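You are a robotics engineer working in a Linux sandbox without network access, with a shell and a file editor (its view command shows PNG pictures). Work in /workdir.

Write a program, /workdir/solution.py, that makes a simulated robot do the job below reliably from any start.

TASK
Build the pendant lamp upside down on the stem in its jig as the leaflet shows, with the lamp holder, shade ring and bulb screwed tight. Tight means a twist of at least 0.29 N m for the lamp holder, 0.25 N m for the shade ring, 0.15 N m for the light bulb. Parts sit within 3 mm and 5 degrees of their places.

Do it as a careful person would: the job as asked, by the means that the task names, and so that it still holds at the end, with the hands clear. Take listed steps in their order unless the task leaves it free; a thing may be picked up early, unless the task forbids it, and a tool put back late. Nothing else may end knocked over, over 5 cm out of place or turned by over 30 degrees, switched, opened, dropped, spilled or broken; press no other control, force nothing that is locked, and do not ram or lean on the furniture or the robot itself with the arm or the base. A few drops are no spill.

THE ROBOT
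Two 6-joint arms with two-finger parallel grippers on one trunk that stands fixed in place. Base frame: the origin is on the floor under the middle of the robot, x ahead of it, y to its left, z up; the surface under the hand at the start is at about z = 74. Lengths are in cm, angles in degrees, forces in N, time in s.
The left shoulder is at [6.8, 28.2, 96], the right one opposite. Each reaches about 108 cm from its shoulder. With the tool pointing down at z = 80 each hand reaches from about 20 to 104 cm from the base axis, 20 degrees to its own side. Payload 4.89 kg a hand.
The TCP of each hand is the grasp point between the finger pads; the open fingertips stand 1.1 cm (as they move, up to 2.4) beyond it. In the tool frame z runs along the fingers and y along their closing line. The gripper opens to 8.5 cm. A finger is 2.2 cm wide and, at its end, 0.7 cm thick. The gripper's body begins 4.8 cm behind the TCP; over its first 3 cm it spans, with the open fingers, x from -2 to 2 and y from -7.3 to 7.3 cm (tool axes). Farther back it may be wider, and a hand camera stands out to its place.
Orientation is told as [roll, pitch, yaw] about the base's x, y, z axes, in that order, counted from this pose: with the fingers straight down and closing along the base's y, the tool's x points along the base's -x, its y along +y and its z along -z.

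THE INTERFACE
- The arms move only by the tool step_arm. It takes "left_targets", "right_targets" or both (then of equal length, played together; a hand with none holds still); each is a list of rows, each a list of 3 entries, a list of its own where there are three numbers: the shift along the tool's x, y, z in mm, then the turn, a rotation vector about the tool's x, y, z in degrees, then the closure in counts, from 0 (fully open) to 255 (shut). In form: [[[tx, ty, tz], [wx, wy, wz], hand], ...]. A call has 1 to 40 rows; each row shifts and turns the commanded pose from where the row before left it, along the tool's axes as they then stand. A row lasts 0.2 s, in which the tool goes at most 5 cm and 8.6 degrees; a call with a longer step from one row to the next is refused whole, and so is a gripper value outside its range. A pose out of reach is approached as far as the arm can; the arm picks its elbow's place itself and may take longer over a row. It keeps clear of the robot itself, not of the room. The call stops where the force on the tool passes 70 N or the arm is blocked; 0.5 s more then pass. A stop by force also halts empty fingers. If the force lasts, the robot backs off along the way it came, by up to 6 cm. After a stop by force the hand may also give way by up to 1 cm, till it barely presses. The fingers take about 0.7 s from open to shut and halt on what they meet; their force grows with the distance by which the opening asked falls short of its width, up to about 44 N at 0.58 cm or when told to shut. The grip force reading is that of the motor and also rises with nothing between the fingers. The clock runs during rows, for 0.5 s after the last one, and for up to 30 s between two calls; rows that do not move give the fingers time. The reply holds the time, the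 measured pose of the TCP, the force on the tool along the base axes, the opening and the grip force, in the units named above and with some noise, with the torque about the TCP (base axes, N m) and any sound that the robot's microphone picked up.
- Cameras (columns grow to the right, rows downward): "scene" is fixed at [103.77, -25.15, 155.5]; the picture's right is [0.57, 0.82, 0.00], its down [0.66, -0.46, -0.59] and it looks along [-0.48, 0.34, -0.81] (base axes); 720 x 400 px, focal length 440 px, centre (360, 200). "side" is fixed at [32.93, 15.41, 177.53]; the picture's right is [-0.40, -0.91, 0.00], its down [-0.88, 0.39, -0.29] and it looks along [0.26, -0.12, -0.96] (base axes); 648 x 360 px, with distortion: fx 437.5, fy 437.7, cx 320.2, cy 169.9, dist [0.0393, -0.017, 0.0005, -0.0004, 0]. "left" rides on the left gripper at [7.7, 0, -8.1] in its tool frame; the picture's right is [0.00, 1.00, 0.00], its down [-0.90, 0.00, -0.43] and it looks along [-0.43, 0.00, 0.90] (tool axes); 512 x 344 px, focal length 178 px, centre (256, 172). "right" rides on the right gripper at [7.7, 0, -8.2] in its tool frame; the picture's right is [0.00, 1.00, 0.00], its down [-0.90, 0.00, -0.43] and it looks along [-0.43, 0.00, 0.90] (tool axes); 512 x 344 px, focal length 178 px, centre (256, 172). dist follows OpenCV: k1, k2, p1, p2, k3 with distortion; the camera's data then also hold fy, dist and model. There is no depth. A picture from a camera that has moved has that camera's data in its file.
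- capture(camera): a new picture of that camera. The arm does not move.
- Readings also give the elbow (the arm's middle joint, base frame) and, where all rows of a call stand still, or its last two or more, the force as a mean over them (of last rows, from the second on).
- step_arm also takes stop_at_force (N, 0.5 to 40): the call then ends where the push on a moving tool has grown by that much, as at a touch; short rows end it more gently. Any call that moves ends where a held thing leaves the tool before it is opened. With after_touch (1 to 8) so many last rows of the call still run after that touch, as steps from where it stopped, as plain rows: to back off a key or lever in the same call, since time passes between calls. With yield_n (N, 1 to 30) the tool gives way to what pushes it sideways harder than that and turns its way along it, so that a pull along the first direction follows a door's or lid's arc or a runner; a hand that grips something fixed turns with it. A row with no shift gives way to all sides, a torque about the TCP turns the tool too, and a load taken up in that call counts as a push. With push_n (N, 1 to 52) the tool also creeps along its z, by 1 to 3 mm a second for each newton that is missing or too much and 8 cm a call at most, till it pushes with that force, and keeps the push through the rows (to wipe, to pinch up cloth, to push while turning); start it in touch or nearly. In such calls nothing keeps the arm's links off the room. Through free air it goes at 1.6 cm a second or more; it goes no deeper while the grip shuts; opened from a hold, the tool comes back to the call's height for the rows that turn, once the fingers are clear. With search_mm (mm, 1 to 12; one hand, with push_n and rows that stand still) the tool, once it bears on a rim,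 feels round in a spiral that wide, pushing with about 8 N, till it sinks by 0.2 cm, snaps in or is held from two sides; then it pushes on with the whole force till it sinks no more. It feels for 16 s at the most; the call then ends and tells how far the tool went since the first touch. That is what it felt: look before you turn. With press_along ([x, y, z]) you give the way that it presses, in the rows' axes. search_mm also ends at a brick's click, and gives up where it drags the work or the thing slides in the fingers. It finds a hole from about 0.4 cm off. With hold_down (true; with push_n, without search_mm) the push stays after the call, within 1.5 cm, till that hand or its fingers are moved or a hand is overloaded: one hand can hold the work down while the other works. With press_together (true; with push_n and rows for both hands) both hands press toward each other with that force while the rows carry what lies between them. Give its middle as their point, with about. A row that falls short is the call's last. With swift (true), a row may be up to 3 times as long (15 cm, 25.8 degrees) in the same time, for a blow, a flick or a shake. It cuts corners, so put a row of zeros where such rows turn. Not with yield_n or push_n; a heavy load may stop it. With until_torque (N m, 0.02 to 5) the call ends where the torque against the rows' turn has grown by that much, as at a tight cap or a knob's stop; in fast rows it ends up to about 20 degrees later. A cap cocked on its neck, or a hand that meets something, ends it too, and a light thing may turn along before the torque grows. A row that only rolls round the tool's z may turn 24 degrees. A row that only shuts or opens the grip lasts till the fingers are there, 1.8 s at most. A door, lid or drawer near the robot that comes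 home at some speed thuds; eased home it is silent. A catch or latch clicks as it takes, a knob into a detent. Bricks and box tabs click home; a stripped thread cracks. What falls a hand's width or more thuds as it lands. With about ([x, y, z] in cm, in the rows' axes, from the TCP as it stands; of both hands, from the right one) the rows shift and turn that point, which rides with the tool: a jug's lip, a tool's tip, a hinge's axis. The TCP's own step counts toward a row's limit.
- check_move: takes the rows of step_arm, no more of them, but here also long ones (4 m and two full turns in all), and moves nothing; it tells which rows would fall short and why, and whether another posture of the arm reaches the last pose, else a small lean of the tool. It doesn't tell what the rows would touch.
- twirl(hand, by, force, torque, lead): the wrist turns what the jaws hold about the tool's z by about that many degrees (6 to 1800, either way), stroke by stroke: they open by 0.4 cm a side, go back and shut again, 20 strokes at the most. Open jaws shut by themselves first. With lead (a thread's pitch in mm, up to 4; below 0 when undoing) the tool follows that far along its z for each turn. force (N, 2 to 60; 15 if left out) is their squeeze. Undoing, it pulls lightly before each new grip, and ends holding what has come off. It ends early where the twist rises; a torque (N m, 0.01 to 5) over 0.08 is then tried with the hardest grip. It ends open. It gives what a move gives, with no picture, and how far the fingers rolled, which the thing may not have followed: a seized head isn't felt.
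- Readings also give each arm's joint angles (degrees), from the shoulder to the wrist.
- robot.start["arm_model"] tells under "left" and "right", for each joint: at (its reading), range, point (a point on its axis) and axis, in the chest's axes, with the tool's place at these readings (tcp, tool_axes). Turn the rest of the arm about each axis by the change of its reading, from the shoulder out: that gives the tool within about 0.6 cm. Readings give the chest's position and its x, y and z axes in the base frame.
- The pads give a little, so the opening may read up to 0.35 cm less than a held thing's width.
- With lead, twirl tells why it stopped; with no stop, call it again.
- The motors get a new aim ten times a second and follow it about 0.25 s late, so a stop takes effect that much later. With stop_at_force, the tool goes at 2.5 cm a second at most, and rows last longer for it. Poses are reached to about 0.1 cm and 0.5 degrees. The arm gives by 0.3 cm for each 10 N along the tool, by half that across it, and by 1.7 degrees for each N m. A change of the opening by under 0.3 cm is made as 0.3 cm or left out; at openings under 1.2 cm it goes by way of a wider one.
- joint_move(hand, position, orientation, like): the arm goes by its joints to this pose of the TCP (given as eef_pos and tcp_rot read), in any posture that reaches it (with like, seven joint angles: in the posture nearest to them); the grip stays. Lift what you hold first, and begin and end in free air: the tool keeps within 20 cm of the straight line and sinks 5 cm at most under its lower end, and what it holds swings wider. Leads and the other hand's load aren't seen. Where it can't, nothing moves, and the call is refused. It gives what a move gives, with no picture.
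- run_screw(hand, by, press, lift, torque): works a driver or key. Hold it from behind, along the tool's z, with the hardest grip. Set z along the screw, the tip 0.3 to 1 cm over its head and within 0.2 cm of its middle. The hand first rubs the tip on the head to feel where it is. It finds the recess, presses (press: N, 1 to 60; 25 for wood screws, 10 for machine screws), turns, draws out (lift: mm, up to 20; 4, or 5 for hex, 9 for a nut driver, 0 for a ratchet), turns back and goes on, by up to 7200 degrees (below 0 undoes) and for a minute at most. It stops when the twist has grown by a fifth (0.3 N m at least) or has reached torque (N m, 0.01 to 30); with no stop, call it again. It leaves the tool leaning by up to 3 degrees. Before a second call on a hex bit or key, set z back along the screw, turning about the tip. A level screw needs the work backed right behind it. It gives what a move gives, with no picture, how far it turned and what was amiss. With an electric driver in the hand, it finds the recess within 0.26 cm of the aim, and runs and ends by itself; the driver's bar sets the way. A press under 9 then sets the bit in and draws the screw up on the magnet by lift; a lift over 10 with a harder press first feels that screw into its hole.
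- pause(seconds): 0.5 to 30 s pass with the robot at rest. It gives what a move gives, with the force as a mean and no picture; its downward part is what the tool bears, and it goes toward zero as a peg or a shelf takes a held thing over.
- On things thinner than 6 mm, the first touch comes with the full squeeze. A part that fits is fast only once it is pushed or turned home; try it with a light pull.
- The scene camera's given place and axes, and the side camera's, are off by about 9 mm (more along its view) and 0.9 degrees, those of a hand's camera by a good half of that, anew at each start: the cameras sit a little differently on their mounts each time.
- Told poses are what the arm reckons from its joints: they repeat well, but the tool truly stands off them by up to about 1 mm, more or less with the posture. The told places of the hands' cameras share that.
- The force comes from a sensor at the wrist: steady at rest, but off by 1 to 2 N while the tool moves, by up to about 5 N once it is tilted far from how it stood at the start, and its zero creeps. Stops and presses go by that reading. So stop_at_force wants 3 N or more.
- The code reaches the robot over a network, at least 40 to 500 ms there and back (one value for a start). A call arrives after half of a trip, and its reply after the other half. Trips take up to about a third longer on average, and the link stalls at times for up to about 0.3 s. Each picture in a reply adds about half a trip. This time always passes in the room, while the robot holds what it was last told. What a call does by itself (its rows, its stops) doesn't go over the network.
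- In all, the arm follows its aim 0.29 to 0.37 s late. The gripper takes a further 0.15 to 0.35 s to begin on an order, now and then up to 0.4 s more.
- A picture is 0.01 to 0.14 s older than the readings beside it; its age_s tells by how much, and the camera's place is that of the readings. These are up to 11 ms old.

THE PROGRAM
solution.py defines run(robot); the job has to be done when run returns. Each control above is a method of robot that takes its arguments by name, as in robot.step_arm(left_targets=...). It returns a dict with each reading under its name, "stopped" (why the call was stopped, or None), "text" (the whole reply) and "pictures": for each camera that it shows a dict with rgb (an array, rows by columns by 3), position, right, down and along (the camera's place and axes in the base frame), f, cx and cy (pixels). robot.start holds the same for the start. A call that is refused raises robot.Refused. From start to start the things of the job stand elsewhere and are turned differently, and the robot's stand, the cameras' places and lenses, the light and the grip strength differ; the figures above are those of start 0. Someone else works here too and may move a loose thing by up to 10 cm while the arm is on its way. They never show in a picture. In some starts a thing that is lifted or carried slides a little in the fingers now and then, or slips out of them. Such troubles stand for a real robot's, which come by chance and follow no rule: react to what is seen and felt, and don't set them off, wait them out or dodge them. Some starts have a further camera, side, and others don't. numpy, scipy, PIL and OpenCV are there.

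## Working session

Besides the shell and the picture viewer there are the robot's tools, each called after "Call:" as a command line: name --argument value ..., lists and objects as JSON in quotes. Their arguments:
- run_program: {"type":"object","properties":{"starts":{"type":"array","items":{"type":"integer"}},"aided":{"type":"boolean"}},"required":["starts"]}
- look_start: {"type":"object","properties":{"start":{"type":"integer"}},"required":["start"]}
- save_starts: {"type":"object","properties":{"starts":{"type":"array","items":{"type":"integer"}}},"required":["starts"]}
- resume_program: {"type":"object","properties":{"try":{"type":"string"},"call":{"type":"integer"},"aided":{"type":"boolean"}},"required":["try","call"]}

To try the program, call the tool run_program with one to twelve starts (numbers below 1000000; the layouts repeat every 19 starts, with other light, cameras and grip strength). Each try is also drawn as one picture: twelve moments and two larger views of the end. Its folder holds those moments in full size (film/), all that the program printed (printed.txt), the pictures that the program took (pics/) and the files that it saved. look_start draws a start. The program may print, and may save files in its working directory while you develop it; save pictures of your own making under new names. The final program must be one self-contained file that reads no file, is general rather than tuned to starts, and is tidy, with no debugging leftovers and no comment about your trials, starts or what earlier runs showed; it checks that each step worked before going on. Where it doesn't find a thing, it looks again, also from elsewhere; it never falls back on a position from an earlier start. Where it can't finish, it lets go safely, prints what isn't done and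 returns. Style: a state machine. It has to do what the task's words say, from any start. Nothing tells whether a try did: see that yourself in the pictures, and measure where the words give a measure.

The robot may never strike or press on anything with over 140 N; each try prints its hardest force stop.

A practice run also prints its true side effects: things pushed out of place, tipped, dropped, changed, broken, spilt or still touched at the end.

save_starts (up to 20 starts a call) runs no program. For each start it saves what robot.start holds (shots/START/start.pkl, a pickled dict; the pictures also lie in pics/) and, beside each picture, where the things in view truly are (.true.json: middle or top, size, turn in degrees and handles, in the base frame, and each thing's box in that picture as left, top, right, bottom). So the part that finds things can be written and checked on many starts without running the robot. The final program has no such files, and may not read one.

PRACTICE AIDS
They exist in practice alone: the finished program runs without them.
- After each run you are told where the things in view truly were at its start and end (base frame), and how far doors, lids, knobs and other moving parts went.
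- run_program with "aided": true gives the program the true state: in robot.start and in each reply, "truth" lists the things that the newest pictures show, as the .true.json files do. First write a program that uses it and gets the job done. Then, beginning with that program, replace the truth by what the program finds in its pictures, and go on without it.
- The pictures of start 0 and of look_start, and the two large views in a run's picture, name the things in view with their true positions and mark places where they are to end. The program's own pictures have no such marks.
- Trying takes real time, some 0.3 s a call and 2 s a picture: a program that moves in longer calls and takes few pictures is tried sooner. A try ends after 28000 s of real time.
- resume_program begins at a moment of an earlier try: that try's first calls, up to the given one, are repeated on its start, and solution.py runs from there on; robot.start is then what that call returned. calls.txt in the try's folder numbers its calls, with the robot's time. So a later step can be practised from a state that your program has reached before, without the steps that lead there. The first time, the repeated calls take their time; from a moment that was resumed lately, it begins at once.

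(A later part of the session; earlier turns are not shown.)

```bash
cd /workdir && for s in 2 4 5 7 9; do echo "=== $s"; grep "INJECTED\|TRACKED\|ERRAND\|>>> [A-Z]*:" runs/023_start$s/log.txt | grep -v "has slipped" | cut -c1-190 | sed 's/  */ /g' | uniq | head -52; done | cut -c1-175 | grep -v "ERRAND.*tilt 0.0.*MOUNT yaw -\?0 lean 0"
```

```text
=== 2
 INJECTED DROP of spacer at [67.62 -7.09 77.44] -> [62.4, 3.84, 85.63] row 13 of 16
 TRACKED spacer mid [56.09 -9.01 75.16] axis [-0.1 1. -0. ] tilt 90.0 m0.86 ERR [-0.01 -0.01 0.06] truetilt 90
 ERRAND right spacer mid [56.09 -9.01 75.16] axis [-0.1 1. -0. ] tilt 90.0 m0.86 PUT_DOWN yaw 96 lean 50 slant 40 width 2.4 open 4.6 cost 1.64/4.68
 ERRAND right spacer mid [ 57.05 -31.01 74.92] axis [0. 0. 1.] tilt 0.2 m1.00 MOUNT yaw -0 lean 0 slant 0 width 2.4 open 4.6 cost 0.00/0.00
 INJECTED DROP of cup at [44.78 31.72 77.51] -> [59.8, 8.55, 85.3] row 24 of 29
 TRACKED cup mid [55.49 7.54 75.72] axis [-0.27 -0.01 0.96] tilt 15.4 m0.70 ERR [ 0.09 0.04 -0.08] truetilt 18
 ERRAND left cup mid [55.49 7.54 75.72] axis [-0.27 -0.01 0.96] tilt 15.4 m0.70 MOUNT yaw 2 lean 15 slant 0 width 5.8 open 8.0 cost 0.00/0.11
 INJECTED DROP of lamp holder at [56.38 45.34 79.49] -> [61.0, 11.92, 89.96] row 30 of 37
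 TRACKED None 
>>> SEARCH: the lamp holder is not to be found
 TRACKED None 
>>> SEARCH: the lamp holder is not to be found
 TRACKED None 
>>> CHOOSE: no way is seen to take the lamp holder
 TRACKED None 
>>> CHOOSE: no way is seen to take the lamp holder
 TRACKED None 
>>> CHOOSE: no way is seen to take the lamp holder
 TRACKED None 
>>> CHOOSE: no way is seen to take the lamp holder
 TRACKED None 
>>> CHOOSE: no way is seen to take the lamp holder
 TRACKED None 
>>> CHOOSE: no way is seen to take the lamp holder
 TRACKED None 
>>> CHOOSE: no way is seen to take the lamp holder
=== 4
 INJECTED DROP of spacer at [60.53 39.39 77.5 ] -> [61.96, 4.83, 84.3] row 28 of 34
 TRACKED spacer mid [62.23 5.18 76.18] axis [ 0.01 -0. 1. ] tilt 0.5 m0.85 ERR [ 0.03 -0.02 0.08] truetilt 180
 ERRAND left spacer mid [62.23 5.18 76.18] axis [ 0.01 -0. 1. ] tilt 0.5 m0.85 MOUNT yaw -90 lean 0 slant 0 width 2.4 open 4.6 cost 0.00/3.91
 INJECTED DROP of cup at [48.29 2.76 77.53] -> [54.48, 1.48, 82.69] row 7 of 16
 TRACKED cup mid [53.6 2.65 76.38] axis [ 0.15 0.5 -0.85] tilt 148.7 m0.51 ERR [ 0. -0.25 1.38] truetilt 0
 ERRAND left cup mid [53.6 2.65 76.38] axis [ 0.15 0.5 -0.85] tilt 148.7 m0.51 PUT_DOWN yaw -75 lean 31 slant 130 width 5.8 open 8.0 cost 1.44/2.58
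>>> PICK: the cup is no longer where it was
 TRACKED cup mid [53.62 2.86 75.05] axis [0. 0. 1.] tilt 0.0 m0.81 ERR [ 0.02 -0.04 0.05] truetilt 0
 INJECTED DROP of lamp holder at [46.34 21.64 79.59] -> [58.68, 4.63, 89.87] row 21 of 27
 TRACKED lamp holder mid [52.69 14.72 76.84] axis [-0.57 0.68 0.45] tilt 63.2 m0.75 ERR [-0.01 0.02 0.04] truetilt 63
 ERRAND left lamp holder mid [52.69 14.72 76.84] axis [-0.57 0.68 0.45] tilt 63.2 m0.75 MOUNT yaw -5 lean 57 slant 10 width 3.8 open 6.0 cost 1.00/2.35
 INJECTED DROP of washer at [ 60.77 -18.6 76.79] -> [61.64, -2.72, 90.4] row 19 of 23
 TRACKED washer mid [58.16 -8.61 74.98] axis [ 0.07 0.29 -0.96] tilt 162.8 m0.96 ERR [-0.04 -0.11 -0.02] truetilt 163
 ERRAND right washer mid [58.16 -8.61 74.98] axis [ 0.07 0.29 -0.96] tilt 162.8 m0.96 MOUNT yaw 46 lean 17 slant 0 width 5.5 open 7.7 cost 0.00/0.58
 ERRAND right bulb mid [ 70.24 -38.97 75.98] axis [-0.85 0.49 0.18] tilt 79.7 m0.66 STAND yaw -25 lean 41 slant 40 width 4.5 open 6.7 cost 1.64/2.58
 ERRAND left shade mid [63.87 21.7 75.83] axis [ 0. -0. 1.] tilt 0.0 m0.75 MOUNT yaw 0 lean 18 slant 18 width 0.6 open 2.8 cost 3.24/3.37
>>> PICK: the shade is no longer where it was
 TRACKED shade mid [69.31 21.03 75.86] axis [-0. 0. 1.] tilt 0.1 m0.84 ERR [0.01 0.03 0.06] truetilt 0
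 ERRAND left shade mid [69.31 21.03 75.86] axis [-0. 0. 1.] tilt 0.1 m0.84 MOUNT yaw -0 lean 18 slant 18 width 0.6 open 2.8 cost 3.24/3.37
 INJECTED DROP of shade at [69.06 21.17 78.27] -> [62.95, 9.43, 92.19] row 23 of 26
 TRACKED shade mid [69.15 10.35 76.55] axis [0.07 0.13 0.99] tilt 8.7 m0.81 ERR [ 0.05 -0.05 0.05] truetilt 9
 ERRAND left shade mid [69.15 10.35 76.55] axis [0.07 0.13 0.99] tilt 8.7 m0.81 MOUNT yaw 0 lean 11 slant 18 width 0.6 open 2.8 cost 3.24/3.49
 ERRAND right washer mid [ 53.53 -29.83 74.96] axis [0.27 0.03 0.96] tilt 15.5 m0.89 MOUNT yaw -24 lean 15 slant 0 width 5.5 open 7.7 cost 0.00/0.43
 INJECTED DROP of washer at [ 53.58 -29.72 77.47] -> [59.45, -9.44, 90.87] row 23 of 32
 TRACKED washer mid [ 58.59 -10.47 74.22] axis [ 0. -0. 1.] tilt 0.0 m0.92 ERR [-0.01 -0.07 0.02] truetilt 180
 ERRAND right washer mid [ 58.59 -10.47 74.22] axis [ 0. -0. 1.] tilt 0.0 m0.92 PUT_DOWN yaw 70 lean 20 slant 20 width 5.5 open 7.7 cost 2.06/2.93
 ERRAND right washer mid [ 60.07 -21.05 74.24] axis [-0. 0. 1.] tilt 0.0 m1.00 MOUNT yaw -20 lean 0 slant 0 width 5.5 open 7.7 cost 0.00/0.20
 INJECTED DROP of shade ring at [44.96 -9.29 77.25] -> [54.51, -4.15, 91.3] row 18 of 27
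 TRACKED shade ring mid [53.94 -3.69 74.78] axis [-0. -0. 1.] tilt 0.0 m0.77 ERR [ 0.04 -0.09 0.08] truetilt 0
 ERRAND right shade ring mid [53.94 -3.69 74.78] axis [-0. -0. 1.] tilt 0.0 m0.77 PUT_DOWN yaw -0 lean 30 slant 30 width 4.8 open 7.0 cost 0.36/0.72
>>> PICK: the fingers did not close on the shade ring
 TRACKED shade ring mid [53.96 -3.7 74.78] axis [-0. -0. 1.] tilt 0.0 m0.76 ERR [ 0.06 -0.1 0.08] truetilt 0
 ERRAND right shade ring mid [53.96 -3.7 74.78] axis [-0. -0. 1.] tilt 0.0 m0.76 PUT_DOWN yaw -0 lean 20 slant 20 width 0.7 open 2.9 cost 2.16/2.32
 ERRAND right shade ring mid [ 60.03 -21.12 74.79] axis [ 0. -0. 1.] tilt 0.1 m1.00 MOUNT yaw -20 lean 0 slant 0 width 4.8 open 7.0 cost 0.00/0.20
 INJECTED DROP of bulb at [ 62.4 -30.01 80.81] -> [62.01, -1.56, 95.26] row 28 of 31
 TRACKED bulb mid [64.12 3.54 86.06] axis [-0.81 0.55 0.22] tilt 77.5 m0.65 ERR [ 0.02 -0.06 0.16] truetilt 79
>>> CHOOSE: no way is seen to take the bulb
 TRACKED bulb mid [64.12 3.52 86.03] axis [-0.81 0.55 0.22] tilt 77.6 m0.65 ERR [ 0.02 -0.08 0.13] truetilt 79
>>> CHOOSE: no way is seen to take the bulb
 TRACKED bulb mid [64.13 3.53 86.07] axis [-0.81 0.54 0.21] tilt 77.8 m0.64 ERR [ 0.03 -0.07 0.17] truetilt 79
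>>> CHOOSE: no way is seen to take the bulb
 TRACKED bulb mid [64.12 3.52 86.05] axis [-0.81 0.54 0.21] tilt 77.6 m0.64 ERR [ 0.02 -0.08 0.15] truetilt 79
>>> CHOOSE: no way is seen to take the bulb
 TRACKED bulb mid [64.12 3.53 86.04] axis [-0.81 0.54 0.21] tilt 77.7 m0.67 ERR [ 0.02 -0.07 0.14] truetilt 79
>>> CHOOSE: no way is seen to take the bulb
=== 5
 INJECTED DROP of spacer at [49.11 28.79 77.44] -> [59.77, 1.03, 82.38] row 24 of 32
 TRACKED spacer mid [59.72 0.99 76.08] axis [-0.01 -0.03 1. ] tilt 2.0 m0.72 ERR [-0.08 -0.01 -0.02] truetilt 0
 ERRAND left spacer mid [59.72 0.99 76.08] axis [-0.01 -0.03 1. ] tilt 2.0 m0.72 MOUNT yaw -66 lean 2 slant 0 width 2.4 open 4.6 cost 1.00/2.60
 INJECTED DROP of cup at [ 47.82 -14.47 77.53] -> [58.82, -7.17, 85.49] row 14 of 19
 TRACKED None 
>>> SEARCH: the cup is not to be found
 TRACKED None 
>>> SEARCH: the cup is not to be found
 TRACKED None 
>>> CHOOSE: no way is seen to take the cup
 TRACKED None 
>>> CHOOSE: no way is seen to take the cup
 TRACKED None 
>>> CHOOSE: no way is seen to take the cup
 TRACKED None 
>>> CHOOSE: no way is seen to take the cup
 TRACKED None 
>>> CHOOSE: no way is seen to take the cup
 TRACKED None 
>>> CHOOSE: no way is seen to take the cup
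 TRACKED None 
>>> CHOOSE: no way is seen to take the cup
=== 7
 ERRAND right spacer mid [ 54.68 -16.94 74.91] axis [-0. -0. 1.] tilt 0.0 m0.62 MOUNT yaw 20 lean 0 slant 0 width 2.4 open 4.6 cost 0.00/0.20
 INJECTED DROP of spacer at [ 54.66 -16.86 77.4 ] -> [59.47, -8.94, 84.62] row 11 of 17
 TRACKED spacer mid [ 56.5 -15.21 75.16] axis [-0.2 -0.98 -0. ] tilt 90.0 m0.81 ERR [ 0.1 -0.01 0.06] truetilt 90
 ERRAND right spacer mid [ 56.5 -15.21 75.16] axis [-0.2 -0.98 -0. ] tilt 90.0 m0.81 PUT_DOWN yaw 78 lean 40 slant 50 width 2.4 open 4.6 cost 2.00/3.42
 ERRAND right spacer mid [ 69.1 -23.08 74.92] axis [-0. -0. 1.] tilt 0.2 m1.00 MOUNT yaw -0 lean 0 slant 0 width 2.4 open 4.6 cost 0.00/0.00
 INJECTED DROP of cup at [50.21 -9.04 77.46] -> [56.71, -6.85, 85.57] row 9 of 15
 TRACKED cup mid [46.92 -6.69 75.58] axis [-0.05 -0.2 -0.98] tilt 168.3 m0.62 ERR [0.12 0.01 0.58] truetilt 180
 ERRAND right cup mid [46.92 -6.69 75.58] axis [-0.05 -0.2 -0.98] tilt 168.3 m0.62 PUT_DOWN yaw 68 lean 48 slant 120 width 5.8 open 8.0 cost 1.00/2.62
>>> PICK: the cup is no longer where it was
 TRACKED cup mid [46.91 -6.7 75.01] axis [-0. 0. -1.] tilt 180.0 m0.77 ERR [ 0.11 -0. 0.01] truetilt 180
 ERRAND right cup mid [46.91 -6.7 75.01] axis [-0. 0. -1.] tilt 180.0 m0.77 PUT_DOWN yaw -40 lean 60 slant 120 width 5.8 open 8.0 cost 2.20/4.09
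 TRACKED cup mid [45.96 12.25 74.99] axis [-0. -0. 1.] tilt 0.0 m0.90 ERR [ 0.06 0.05 -0.01] truetilt 0
 INJECTED DROP of lamp holder at [53.42 33.8 79.51] -> [61.02, -0.88, 90.06] row 31 of 36
 TRACKED lamp holder mid [57.12 6.38 76.41] axis [ 0.49 0.86 -0.17] tilt 100.0 m0.71 ERR [ 0.12 -0.02 0.01] truetilt 101
 ERRAND left lamp holder mid [57.12 6.38 76.41] axis [ 0.49 0.86 -0.17] tilt 100.0 m0.71 PUT_DOWN yaw 58 lean 51 slant 50 width 5.2 open 7.4 cost 3.00/4.61
 ERRAND left lamp holder mid [51.03 12.9 77.01] axis [0. 0. 1.] tilt 0.1 m1.00 MOUNT yaw -0 lean 0 slant 0 width 3.8 open 6.0 cost 0.00/0.00
 ERRAND right washer mid [ 51.46 -24.71 74.8 ] axis [-0.01 0.01 1. ] tilt 1.1 m0.85 MOUNT yaw -63 lean 1 slant 0 width 5.5 open 7.7 cost 0.00/0.63
 INJECTED DROP of washer at [ 51.51 -24.72 77.43] -> [61.47, -6.22, 90.17] row 22 of 25
 TRACKED washer mid [61.61 -6.28 85.62] axis [ 0.31 0.85 -0.42] tilt 115.0 m0.65 ERR [0.01 0.02 0.02] truetilt 65
 ERRAND right washer mid [61.61 -6.28 85.62] axis [ 0.31 0.85 -0.42] tilt 115.0 m0.65 MOUNT yaw 24 lean 59 slant 10 width 5.5 open 7.7 cost 1.00/2.63
 ERRAND right bulb mid [ 75.47 -18.37 75.95] axis [-0.12 0.98 0.18] tilt 79.7 m0.68 STAND yaw 88 lean 35 slant 50 width 4.5 open 6.7 cost 2.20/3.60
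 ERRAND left shade mid [66.55 16.19 75.81] axis [0. 0. 1.] tilt 0.0 m0.73 MOUNT yaw 0 lean 18 slant 18 width 0.6 open 2.8 cost 3.24/3.37
 INJECTED DROP of shade at [66.59 16.19 78.58] -> [64.0, 11.23, 92.23] row 18 of 26
 TRACKED shade mid [63.32 6.85 76.39] axis [-0. 0.14 0.99] tilt 7.8 m0.90 ERR [ 0.02 -0.05 -0.01] truetilt 8
 ERRAND left shade mid [63.32 6.85 76.39] axis [-0. 0.14 0.99] tilt 7.8 m0.90 MOUNT yaw 0 lean 26 slant 18 width 0.6 open 2.8 cost 3.24/3.51
 ERRAND right washer mid [ 53.46 -38.6 74.59] axis [ 0.02 -0.16 0.99] tilt 9.2 m0.86 MOUNT yaw -63 lean 9 slant 0 width 5.5 open 7.7 cost 0.00/0.82
 INJECTED DROP of washer at [ 53.41 -38.67 76.91] -> [60.63, -10.35, 90.42] row 28 of 34
 TRACKED washer mid [60.81 -9.38 84.86] axis [0.09 0.31 0.95] tilt 18.6 m0.90 ERR [0.01 0.02 0.06] truetilt 17
 ERRAND right washer mid [60.81 -9.38 84.86] axis [0.09 0.31 0.95] tilt 18.6 m0.90 MOUNT yaw 74 lean 19 slant 0 width 5.5 open 7.7 cost 0.00/3.82
 INJECTED DROP of shade ring at [ 62.14 -21.08 77.24] -> [62.05, -8.11, 91.14] row 21 of 26
 TRACKED None 
>>> SEARCH: the shade ring is not to be found
 TRACKED None 
>>> SEARCH: the shade ring is not to be found
 TRACKED None 
>>> CHOOSE: no way is seen to take the shade ring
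 TRACKED None 
>>> CHOOSE: no way is seen to take the shade ring
 TRACKED None 
>>> CHOOSE: no way is seen to take the shade ring
 TRACKED None 
>>> CHOOSE: no way is seen to take the shade ring
 TRACKED None 
>>> CHOOSE: no way is seen to take the shade ring
 TRACKED None 
>>> CHOOSE: no way is seen to take the shade ring
 TRACKED shade ring mid [62.21 -8.5 86.36] axis [ 0.03 -0.59 0.81] tilt 35.9 m0.43 ERR [ 0.01 -0. 0.06] truetilt 35
 ERRAND right shade ring mid [62.21 -8.5 86.36] axis [ 0.03 -0.59 0.81] tilt 35.9 m0.43 MOUNT yaw -87 lean 26 slant 10 width 4.8 open 7.0 cost 1.00/2.14
=== 9
 INJECTED DROP of spacer at [61.22 24.52 77.42] -> [61.92, 4.94, 85.74] row 19 of 21
 TRACKED spacer mid [61.99 4.98 79.48] axis [-0.02 -0.02 1. ] tilt 1.7 m0.82 ERR [-0.01 -0.02 -0.02] truetilt 0
>>> PICK: the cup is no longer where it was
 TRACKED cup mid [58.75 19.71 75.01] axis [-0. 0. 1.] tilt 0.0 m0.86 ERR [-0.05 0.01 0.01] truetilt 0
 INJECTED DROP of cup at [58.74 19.72 77.48] -> [60.49, 11.7, 84.93] row 10 of 17
 TRACKED cup mid [60.66 16.11 75.01] axis [-0. 0. 1.] tilt 0.0 m0.84 ERR [-0.04 0.01 0.01] truetilt 0
 ERRAND left cup mid [60.66 16.11 75.01] axis [-0. 0. 1.] tilt 0.0 m0.84 MOUNT yaw -70 lean 0 slant 0 width 5.8 open 8.0 cost 0.00/0.70
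 INJECTED DROP of lamp holder at [72.98 4.38 79.49] -> [65.43, 4.69, 89.98] row 15 of 22
 TRACKED lamp holder mid [74.75 4.51 76.43] axis [ 0.98 0.01 -0.17] tilt 100.0 m0.67 ERR [0.05 0.01 0.03] truetilt 101
 ERRAND left lamp holder mid [74.75 4.51 76.43] axis [ 0.98 0.01 -0.17] tilt 100.0 m0.67 PUT_DOWN yaw 0 lean 0 slant 100 width 3.8 open 6.0 cost 0.00/0.00
 ERRAND left lamp holder mid [71.93 23.11 76.44] axis [ 0.93 0.34 -0.18] tilt 100.1 m1.00 PUT_DOWN yaw 18 lean 41 slant 60 width 3.8 open 6.0 cost 1.44/2.30
 ERRAND left lamp holder mid [71.96 23.02 77.02] axis [0. 0. 1.] tilt 0.1 m1.00 MOUNT yaw -0 lean 0 slant 0 width 3.8 open 6.0 cost 0.00/0.00
 ERRAND right washer mid [49.18 -6.8 74.22] axis [ 0. -0. 1.] tilt 0.0 m0.92 MOUNT yaw -30 lean 0 slant 0 width 5.5 open 7.7 cost 0.00/0.30
 INJECTED DROP of washer at [49.24 -6.83 76.74] -> [61.98, 4.92, 90.19] row 21 of 23
 TRACKED washer mid [62.04 4.92 83.18] axis [-0.03 0.03 1. ] tilt 2.4 m0.73 ERR [ 0.04 0.02 -0.12] truetilt 0
 ERRAND right bulb mid [ 78.07 -28.98 75.96] axis [-0.5 -0.84 0.18] tilt 79.7 m0.56 STAND yaw -115 lean 41 slant 40 width 4.5 open 6.7 cost 0.64/2.45
 ERRAND left shade mid [59.21 42.6 75.81] axis [-0. 0. 1.] tilt 0.0 m0.74 MOUNT yaw -0 lean 18 slant 18 width 0.6 open 2.8 cost 3.24/3.37
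 INJECTED DROP of shade at [59.01 42.78 78.45] -> [61.47, 22.9, 91.83] row 28 of 37
 TRACKED shade mid [61.65 20.02 75.81] axis [-0. 0. 1.] tilt 0.1 m0.91 ERR [-0.05 0.02 0.01] truetilt 0
 ERRAND left shade mid [61.65 20.02 75.81] axis [-0. 0. 1.] tilt 0.1 m0.91 MOUNT yaw -0 lean 18 slant 18 width 0.6 open 2.8 cost 3.24/3.37
 ERRAND right washer mid [ 51.8 -25.85 75.06] axis [ 0.15 -0.17 0.97] tilt 13.2 m0.90 MOUNT yaw 2 lean 13 slant 0 width 5.5 open 7.7 cost 0.00/0.09
>>> PICK: the fingers did not close on the washer
 TRACKED washer mid [ 52.86 -23.87 75.04] axis [ 0. -0. 1.] tilt 0.2 m0.96 ERR [-0.04 0.03 0.04] truetilt 0
 ERRAND right washer mid [ 52.86 -23.87 75.04] axis [ 0. -0. 1.] tilt 0.2 m0.96 MOUNT yaw 0 lean 0 slant 0 width 5.5 open 7.7 cost 0.00/1.17
 INJECTED DROP of washer at [ 52.95 -23.87 77.51] -> [59.49, -2.95, 90.59] row 23 of 31
 TRACKED washer mid [59.25 -5.91 74.2 ] axis [0. 0. 1.] tilt 0.0 m0.97 
 ERRAND right washer mid [59.25 -5.91 74.2 ] axis [0. 0. 1.] tilt 0.0 m0.97 PUT_DOWN yaw 70 lean 10 slant 10 width 5.5 open 7.7 cost 1.24/2.53
 ERRAND right washer mid [ 59.95 -16.05 74.22] axis [0. 0. 1.] tilt 0.1 m1.00 MOUNT yaw -20 lean 0 slant 0 width 5.5 open 7.7 cost 0.00/0.20
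 INJECTED DROP of shade ring at [ 42.77 -21.34 77.27] -> [56.04, -3.1, 91.03] row 25 of 34
 TRACKED shade ring mid [ 60.83 -17.04 74.75] axis [0. 0. 1.] tilt 0.0 m0.79 ERR [-0.07 0.06 0.05] truetilt 0
 ERRAND right shade ring mid [ 60.83 -17.04 74.75] axis [0. 0. 1.] tilt 0.0 m0.79 MOUNT yaw -40 lean 0 slant 0 width 4.8 open 7.0 cost 0.00/0.40
 INJECTED DROP of bulb at [ 62.3 -24.98 80.8 ] -> [61.95, 0.87, 95.0] row 27 of 32
 TRACKED bulb mid [62.13 0.88 85.93] axis [-0.99 -0.05 0.16] tilt 80.6 m0.63 ERR [ 0.03 -0.02 0.03] truetilt 82
>>> CHOOSE: no way is seen to take the bulb
 TRACKED bulb mid [62.13 0.91 85.95] axis [-0.99 -0.05 0.16] tilt 80.7 m0.66 ERR [0.03 0.01 0.05] truetilt 82
>>> CHOOSE: no way is seen to take the bulb
 TRACKED bulb mid [62.12 0.89 85.94] axis [-0.99 -0.05 0.16] tilt 80.8 m0.66 ERR [ 0.02 -0.01 0.04] truetilt 82
>>> CHOOSE: no way is seen to take the bulb
 TRACKED bulb mid [62.14 0.89 85.95] axis [-0.99 -0.06 0.16] tilt 81.0 m0.63 ERR [ 0.04 -0.01 0.05] truetilt 82
>>> CHOOSE: no way is seen to take the bulb
 TRACKED bulb mid [62.13 0.88 85.96] axis [-0.99 -0.06 0.16] tilt 80.7 m0.66 ERR [ 0.03 -0.02 0.06] truetilt 82
>>> CHOOSE: no way is seen to take the bulb
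 TRACKED bulb mid [62.12 0.89 85.95] axis [-0.99 -0.06 0.16] tilt 81.0 m0.65 ERR [ 0.02 -0.01 0.05] truetilt 82
>>> CHOOSE: no way is seen to take the bulb
 TRACKED bulb mid [62.13 0.89 85.93] axis [-0.99 -0.06 0.16] tilt 80.9 m0.64 ERR [ 0.03 -0.01 0.03] truetilt 82
>>> CHOOSE: no way is seen to take the bulb
```

```bash
cd /workdir && wc -l src/* && cat build.sh && cat src/a_geometry.py src/b_shapes.py
```

```text
  239 src/a_geometry.py
   88 src/b_shapes.py
  328 src/c_vision.py
  162 src/d_hand.py
  182 src/e_plan.py
  491 src/f_job.py
 1490 total
#!/bin/bash
# build.sh [debug [injection dict]]
cd /workdir; cat src/[a-f]_*.py > solution.py
[ "$1" = debug ] && sed "s/__INJECT__/${2:-dict()}/" dev/debug.py >> solution.py
python3 -c "import solution" && wc -l solution.py
"""Builds the pendant lamp upside down on the stem in its jig.

Lengths are in cm, angles in degrees, forces in N and torques in N m.
"""
import itertools
import math
from dataclasses import dataclass
from enum import Enum, auto
from functools import lru_cache

import cv2
import numpy as np
from scipy.ndimage import gaussian_filter, maximum_filter1d
from scipy.spatial.transform import Rotation

# ------------------------------------------------------------------ geometry

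X, Y, Z = np.eye(3)


def norm(v):
    return np.linalg.norm(v, axis=-1)


def unit(v):
    return v / np.maximum(norm(v), 1e-9)[..., None]


def turn(vector):
    """The rotation matrix of a rotation vector."""
    return Rotation.from_rotvec(vector, degrees=True).as_matrix()


def turn_vector(R):
    return Rotation.from_matrix(R).as_rotvec(degrees=True)


def angle(a, b):
    return math.degrees(math.atan2(norm(np.cross(a, b)), a @ b))


def swing(a, b):
    """The shortest rotation that takes the direction a to b."""
    return turn(unit(np.cross(a, b)) * angle(a, b))


def grid(*axes):
    return np.stack(np.meshgrid(*axes, indexing='ij'), -1).reshape(-1, len(axes))


class Pose:
    """A frame: its origin p and, as the columns of R, its axes."""

    def __init__(self, p=(0, 0, 0), R=np.eye(3)):
        self.p, self.R = np.array(p, float), R

    def __call__(self, points):
        return np.asarray(points) @ self.R.T + self.p

    def __matmul__(self, other):
        return Pose(self(other.p), self.R @ other.R)

    def local(self, points):
        return (points - self.p) @ self.R

    def inverse(self):
        return Pose(-self.p @ self.R, self.R.T)

    def shifted(self, by):
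        return Pose(self.p + by, self.R)

    def backed(self, distance):
        return self.shifted(-distance * self.axis)

    def at_height(self, z):
        return Pose((*self.p[:2], z), self.R)

    def turned(self, R, about):
        return Pose(about + R @ (self.p - about), R @ self.R)

    def near(self, other, distance, degrees):
        return norm(self.p - other.p) < distance and np.sum(self.R * other.R) > 1 + 2 * math.cos(math.radians(degrees))

    @property
    def axis(self):
        return self.R[:, 2]


class Lathe:
    """A solid of revolution about z; its section (r, z) runs anticlockwise."""

    def __init__(self, *section):
        self.start = np.array(section, float)
        self.run = np.roll(self.start, -1, 0) - self.start
        self.before = np.roll(self.run, 1, 0)
        self.sharp = (unit(self.run) * unit(self.before)).sum(1) < 0.87

    def hit(self, eye, rays):
        """How far each ray from eye goes before it meets the solid."""
        (r, z), (dr, dz) = self.start.T, self.run.T
        rise = np.where(abs(rays[:, 2:]) < 1e-6, 1e-6, rays[:, 2:])
        t0, dt = (z - eye[2]) / rise, dz / rise
        flat, out = (rays[:, :2] ** 2).sum(1)[:, None], (rays[:, :2] @ eye[:2])[:, None]
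        a = flat * dt ** 2 - dr ** 2
        b = (out + flat * t0) * dt - r * dr
        c = eye[:2] @ eye[:2] + (2 * out + flat * t0) * t0 - r ** 2
        with np.errstate(invalid='ignore', divide='ignore'):
            s = (-b + np.sqrt(b * b - a * c) * np.array([1, -1])[:, None, None]) / a
            t = t0 + s * dt
        return np.where((s >= 0) & (s <= 1) & (t > 0), t, np.inf).min((0, 2))

    def edges(self, eye, spacing):
        """Points and tangents of the creases and of the limb as seen from eye."""
        bearing, away, rows = math.atan2(eye[1], eye[0]), math.hypot(*eye[:2]), []
        for (r, z), (dr, dz), before, sharp in zip(self.start, self.run, self.before, self.sharp):
            round_it = np.linspace(0, 2 * np.pi, max(12, int(2 * np.pi * r / spacing)), endpoint=False)
            this, last = (up * (away * np.cos(round_it) - r) - out * (eye[2] - z) for out, up in ((dr, dz), before))
            rows += [(r, z, bearing + a, 0, 0, 1) for a in round_it[(sharp | (this * last < 0)) & (r > 0)]]
            slack = dz * r - dr * (z - eye[2])
            if dz > 0 and abs(slack) < dz * away:
                count = max(1, int(math.hypot(dr, dz) / spacing))
                for side, s in itertools.product((1, -1), (np.arange(count) + 0.5) / count):
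                    rows.append((r + s * dr, z + s * dz, bearing + side * math.acos(slack / dz / away), dr, dz, 0))
        r, z, a, dr, dz, da = np.array(rows).reshape(-1, 6).T
        cos, sin = np.cos(a), np.sin(a)
        return np.c_[r * cos, r * sin, z], np.c_[dr * cos - da * sin, dr * sin + da * cos, dz]

    def distance(self, points):
        """Signed distance from the surface."""
        q = np.c_[norm(points[:, :2]), points[:, 2]][:, None] - self.start
        s = np.clip((q * self.run).sum(2) / (self.run ** 2).sum(1), 0, 1)
        gap = norm(q - s[..., None] * self.run).min(1)
        dr, dz = self.run.T
        crossed = ((q[..., 1] < 0) != (q[..., 1] < dz)) & ((q[..., 0] * dz < q[..., 1] * dr) == (dz > 0))
        return np.where(crossed.sum(1) % 2, -gap, gap)

    def skin(self, spacing):
        """Points spread over the surface."""
        rings = []
        for start, run in zip(self.start, self.run):
            for s in np.arange(0, 1, 1 / math.ceil(norm(run) / spacing)):
                r, z = start + s * run
                a = np.linspace(0, 2 * np.pi, math.ceil(2 * np.pi * r / spacing) + 1, endpoint=False)
                rings.append(np.c_[r * np.cos(a), r * np.sin(a), np.full(len(a), z)])
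        return np.concatenate(rings)


class Box:
    """A block, given by its spans along x, y and z."""

    def __init__(self, *spans):
        self.low, self.high = np.sort(np.array(spans, float), 1).T

    def hit(self, eye, rays):
        rays = np.where(abs(rays) < 1e-9, 1e-9, rays)
        a, b = (self.low - eye) / rays, (self.high - eye) / rays
        near, far = np.minimum(a, b).max(1), np.maximum(a, b).min(1)
        return np.where((near <= far) & (near > 0), near, np.inf)

    def edges(self, eye, spacing):
        size, shares, tangents = self.high - self.low, [], []
        for axis, corner in itertools.product(range(3), itertools.product((0, 1), repeat=2)):
            count = max(1, int(size[axis] / spacing))
            shares += [np.insert(np.array(corner, float), axis, (i + 1) / (count + 1)) for i in range(count)]
            tangents += [np.eye(3)[axis]] * count
        return self.low + np.array(shares) * size, np.array(tangents)

    def distance(self, points):
        q = np.maximum(self.low - points, points - self.high)
        return norm(np.maximum(q, 0)) + np.minimum(q.max(1), 0)

    def skin(self, spacing):
        points = grid(*(np.linspace(a, b, math.ceil((b - a) / spacing) + 1) for a, b in zip(self.low, self.high)))
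        return points[self.distance(points) > -1e-6]


class Shape:
    """Solids that are fixed to each other."""

    def __init__(self, name, colour, *solids):
        self.name, self.colour, self.solids = name, colour, solids
        self.skin = np.concatenate([solid.skin(0.8) for solid in solids])
        self.middle = (self.skin.min(0) + self.skin.max(0)) / 2
        self.reach = norm(self.skin - self.middle).max()
        self.radius, self.height = norm(self.skin[:, :2]).max(), self.skin[:, 2].max()


@dataclass(eq=False)
class Body:
    """A shape in a place; match tells how well the pictures bear that place out (0 to 1)."""
    shape: Shape
    pose: Pose
    match: float = 1.0

    @property
    def middle(self):
        return self.pose(self.shape.middle)

    @property
    def skin(self):
        return self.pose(self.shape.skin)

    def hit(self, eye, rays):
        depth = np.full(len(rays), np.inf)
        near = norm(np.cross(rays, self.middle - eye)) < self.shape.reach + 0.1
        if near.any():
            eye, rays = self.pose.local(eye), rays[near] @ self.pose.R
            depth[near] = np.min([solid.hit(eye, rays) for solid in self.shape.solids], 0)
        return depth

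    def distance(self, points, enough=3.0):
        """The signed distance of each point from the body, as far as it is under enough."""
        gaps = np.full(len(points), enough)
        near = norm(points - self.middle) < self.shape.reach + enough
        if near.any():
            points = self.pose.local(points[near])
            gaps[near] = np.min([gaps[near]] + [solid.distance(points) for solid in self.shape.solids], 0)
        return gaps

    @property
    def tilt(self):
        return angle(self.pose.axis, Z)

    def end_on(self, eye):
        """Whether it is seen so nearly along its axis that its tilt does not show."""
        return abs(angle(self.pose.axis, eye - self.middle) - 90) > 65

    def flipped(self):
        return Body(self.shape, self.pose.turned(turn(self.pose.R[:, 0] * 180), self.middle), self.match)

    def overlaps(self, other):
        twin = self.shape is other.shape and norm(self.middle - other.middle) < 0.6
        return twin or np.mean(other.distance(self.skin) < -0.2) > 0.15


def lay(shape, R, spot):
    """The shape, turned by R, resting on the level of the spot with its middle over it."""
    return Body(shape, Pose(spot - R @ shape.middle * [1, 1, 0] - (shape.skin @ R[2]).min() * Z, R))

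# -------------------------------------------------------------------- things

GLOBE_RADIUS, GLOBE_Z = 2.26, 5.52
SPACER = Shape('spacer', 'brass', Lathe(
    (0.5, 0), (0.95, 0), (1.12, 0.35), (1.18, 0.9), (1.12, 1.45), (0.95, 1.8), (0.5, 1.8)))
CUP = Shape('cup', 'brass', Lathe(
    (0.52, 0), (2.52, 0), (2.87, 0.33), (2.87, 2), (2.72, 2), (2.72, 0.5), (2.5, 0.25), (0.52, 0.22)))
HOLDER = Shape('lamp holder', 'black', Lathe(
    (0, 0), (1.56, 0), (1.56, 1.2), (2.1, 1.3), (2.1, 2), (2.59, 2), (2.59, 2.3), (1.93, 2.3), (1.93, 6),
    (1.35, 6), (1.35, 3.5), (0, 3.5)))
WASHER = Shape('washer', 'red', Lathe((2, 0.06), (2.4, 0), (2.75, 0.06), (2.75, 0.34), (2.4, 0.4), (2, 0.34)))
SHADE = Shape('shade', 'green', Lathe(
    (2.06, 0), (4, 0), (6.3, 0.5), (7.5, 1.3), (7.85, 2.3), (8.17, 3.6), (7.88, 3.6), (7.5, 2.4), (7.05, 1.5),
    (6.1, 0.8), (4, 0.3), (2.06, 0.3)))
RING = Shape('shade ring', 'black', Lathe((2, 0), (2.73, 0), (2.73, 0.15), (2.43, 0.15), (2.43, 1.5), (2, 1.5)))
BULB = Shape('bulb', 'white', Lathe(
    (0, 0), (0.77, 0), (1.28, 0.5), (1.31, 2.46), (1.35, 2.46), (1.47, 3), (1.66, 3.7),
    *((GLOBE_RADIUS * math.cos(a), GLOBE_Z + GLOBE_RADIUS * math.sin(a)) for a in np.radians(range(-30, 90, 15))),
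    (0, GLOBE_Z + GLOBE_RADIUS)))
JIG = Shape('jig', 'wood', Box((-5, 5), (-7.5, 7.5), (0, 1.15)),
            Box((-2.96, 2.96), (0.32, 3.86), (1.15, 3.7)), Box((-2.96, 2.96), (-0.32, -3.86), (1.15, 3.7)),
            Lathe((0, 3.9), (0.98, 3.9), (0.98, 4.6), (0.47, 4.6), (0.47, 7.55), (0, 7.55)))
STAND = Shape('bulb stand', 'wood', Box((-2.78, 2.78), (-2.78, 2.78), (0, 1.75)))
RAILS = Shape('rails', 'wood', Box((1.04, 1.79), (-8.5, 8.5), (0, 0.8)), Box((-1.04, -1.79), (-8.5, 8.5), (0, 0.8)))

BULB_IN_STAND = 0.45            # the height of its foot
REVERSIBLE = (SPACER, WASHER)   # the same either way up

# The tilts at which a part lies still on the table.
RESTS = {SPACER: (0, 90), CUP: (0, 90, 180), HOLDER: (0, 100, 180), WASHER: (0,), SHADE: (0,), RING: (0, 102, 180),
         BULB: (79.7,)}
# Let go on its edge at this tilt, a cup or a ring tips on to its foot.
ON_EDGE = {CUP: (70,), RING: (65,)}


@dataclass(frozen=True)
class Grip:
    """A place for the pads: across a part or, where a radius is given, on both sides of its wall."""
    width: float
    height: float       # over the part's foot
    depth: float        # how far the fingertips reach past that place where there is room
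    radius: float = 0
    lean: float = 0     # of the wall, outward


# A part is built in with the first of its grips.
GRIPS = {SPACER: (Grip(2.37, 0.9, 0.6),),
         CUP: (Grip(5.76, 1.2, 0.7),),
         HOLDER: (Grip(3.8, 5, 1.2), Grip(5.15, 2.15, 0.9)),
         WASHER: (Grip(5.47, 0.2, 0.15), Grip(1.0, 0.2, 0.15, 2.23)),
         SHADE: (Grip(0.6, 2.8, 1.1, 7.78, 18),),
         RING: (Grip(4.75, 0.95, 0.5), Grip(5.35, 0.08, 0.7), Grip(0.7, 1.1, 0.6, 2.06)),
         BULB: (Grip(4.48, GLOBE_Z, 1.15), Grip(2.6, 1.5, 0.8))}


@dataclass(frozen=True)
class Step:
    """A line of the leaflet. The heights are those of the part's foot over the table."""
    shape: Shape
    entry: float        # where it meets the stem or the holder
    lands: float        # how far it slides on by itself
    seat: float         # where it ends
    pitch: float = 0    # of its thread
    torque: float = 0   # from which it counts as tight


STEPS = (Step(SPACER, 7.55, 4.6, 4.6), Step(CUP, 7.55, 6.4, 6.4), Step(HOLDER, 7.55, 7.2, 6.7, 0.1, 0.29),
         Step(WASHER, 12.7, 9.05, 9.05), Step(SHADE, 12.7, 9.45, 9.45), Step(WASHER, 12.7, 9.78, 9.78),
         Step(RING, 12.7, 11.2, 10.18, 0.25, 0.25), Step(BULB, 12.7, 11.85, 10.72, 0.36, 0.15))


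def fingertip(gap):
    """How far the fingertips stand beyond the TCP at this opening."""
    return math.sqrt(5.715 ** 2 - (gap / 2 - 0.5) ** 2) - 3.248


@lru_cache(maxsize=None)
def gripper(gap):
    """The hand with its camera at this opening, in the tool frame."""
    tip, pad = fingertip(gap), gap / 2
    solids = [Lathe((0, -20), (4.5, -20), (4.5, -14), (3.8, -13), (3.8, -8), (2.5, -6.3), (0, -6.3)),
              Box((4, 10.5), (-2.6, 2.6), (-12.5, -8.9))]
    for side in (1, -1):
        solids += [Box((-1.1, 1.1), (side * pad, side * (pad + 0.75)), (tip - 3.8, tip)),
                   Box((-1.4, 1.4), (side * (pad + 0.3), side * (pad + 1.6)), (tip - 4.2, tip - 2.4)),
                   Box((-2, 2), (side * pad, side * (pad + 3.1)), (tip - 6, tip - 3.9)),
                   Box((-2, 2), (side * 1.0, side * (pad * 0.6 + 4.6)), (-9.5, tip - 6))]
    return Shape('gripper', 'black', *solids)
```

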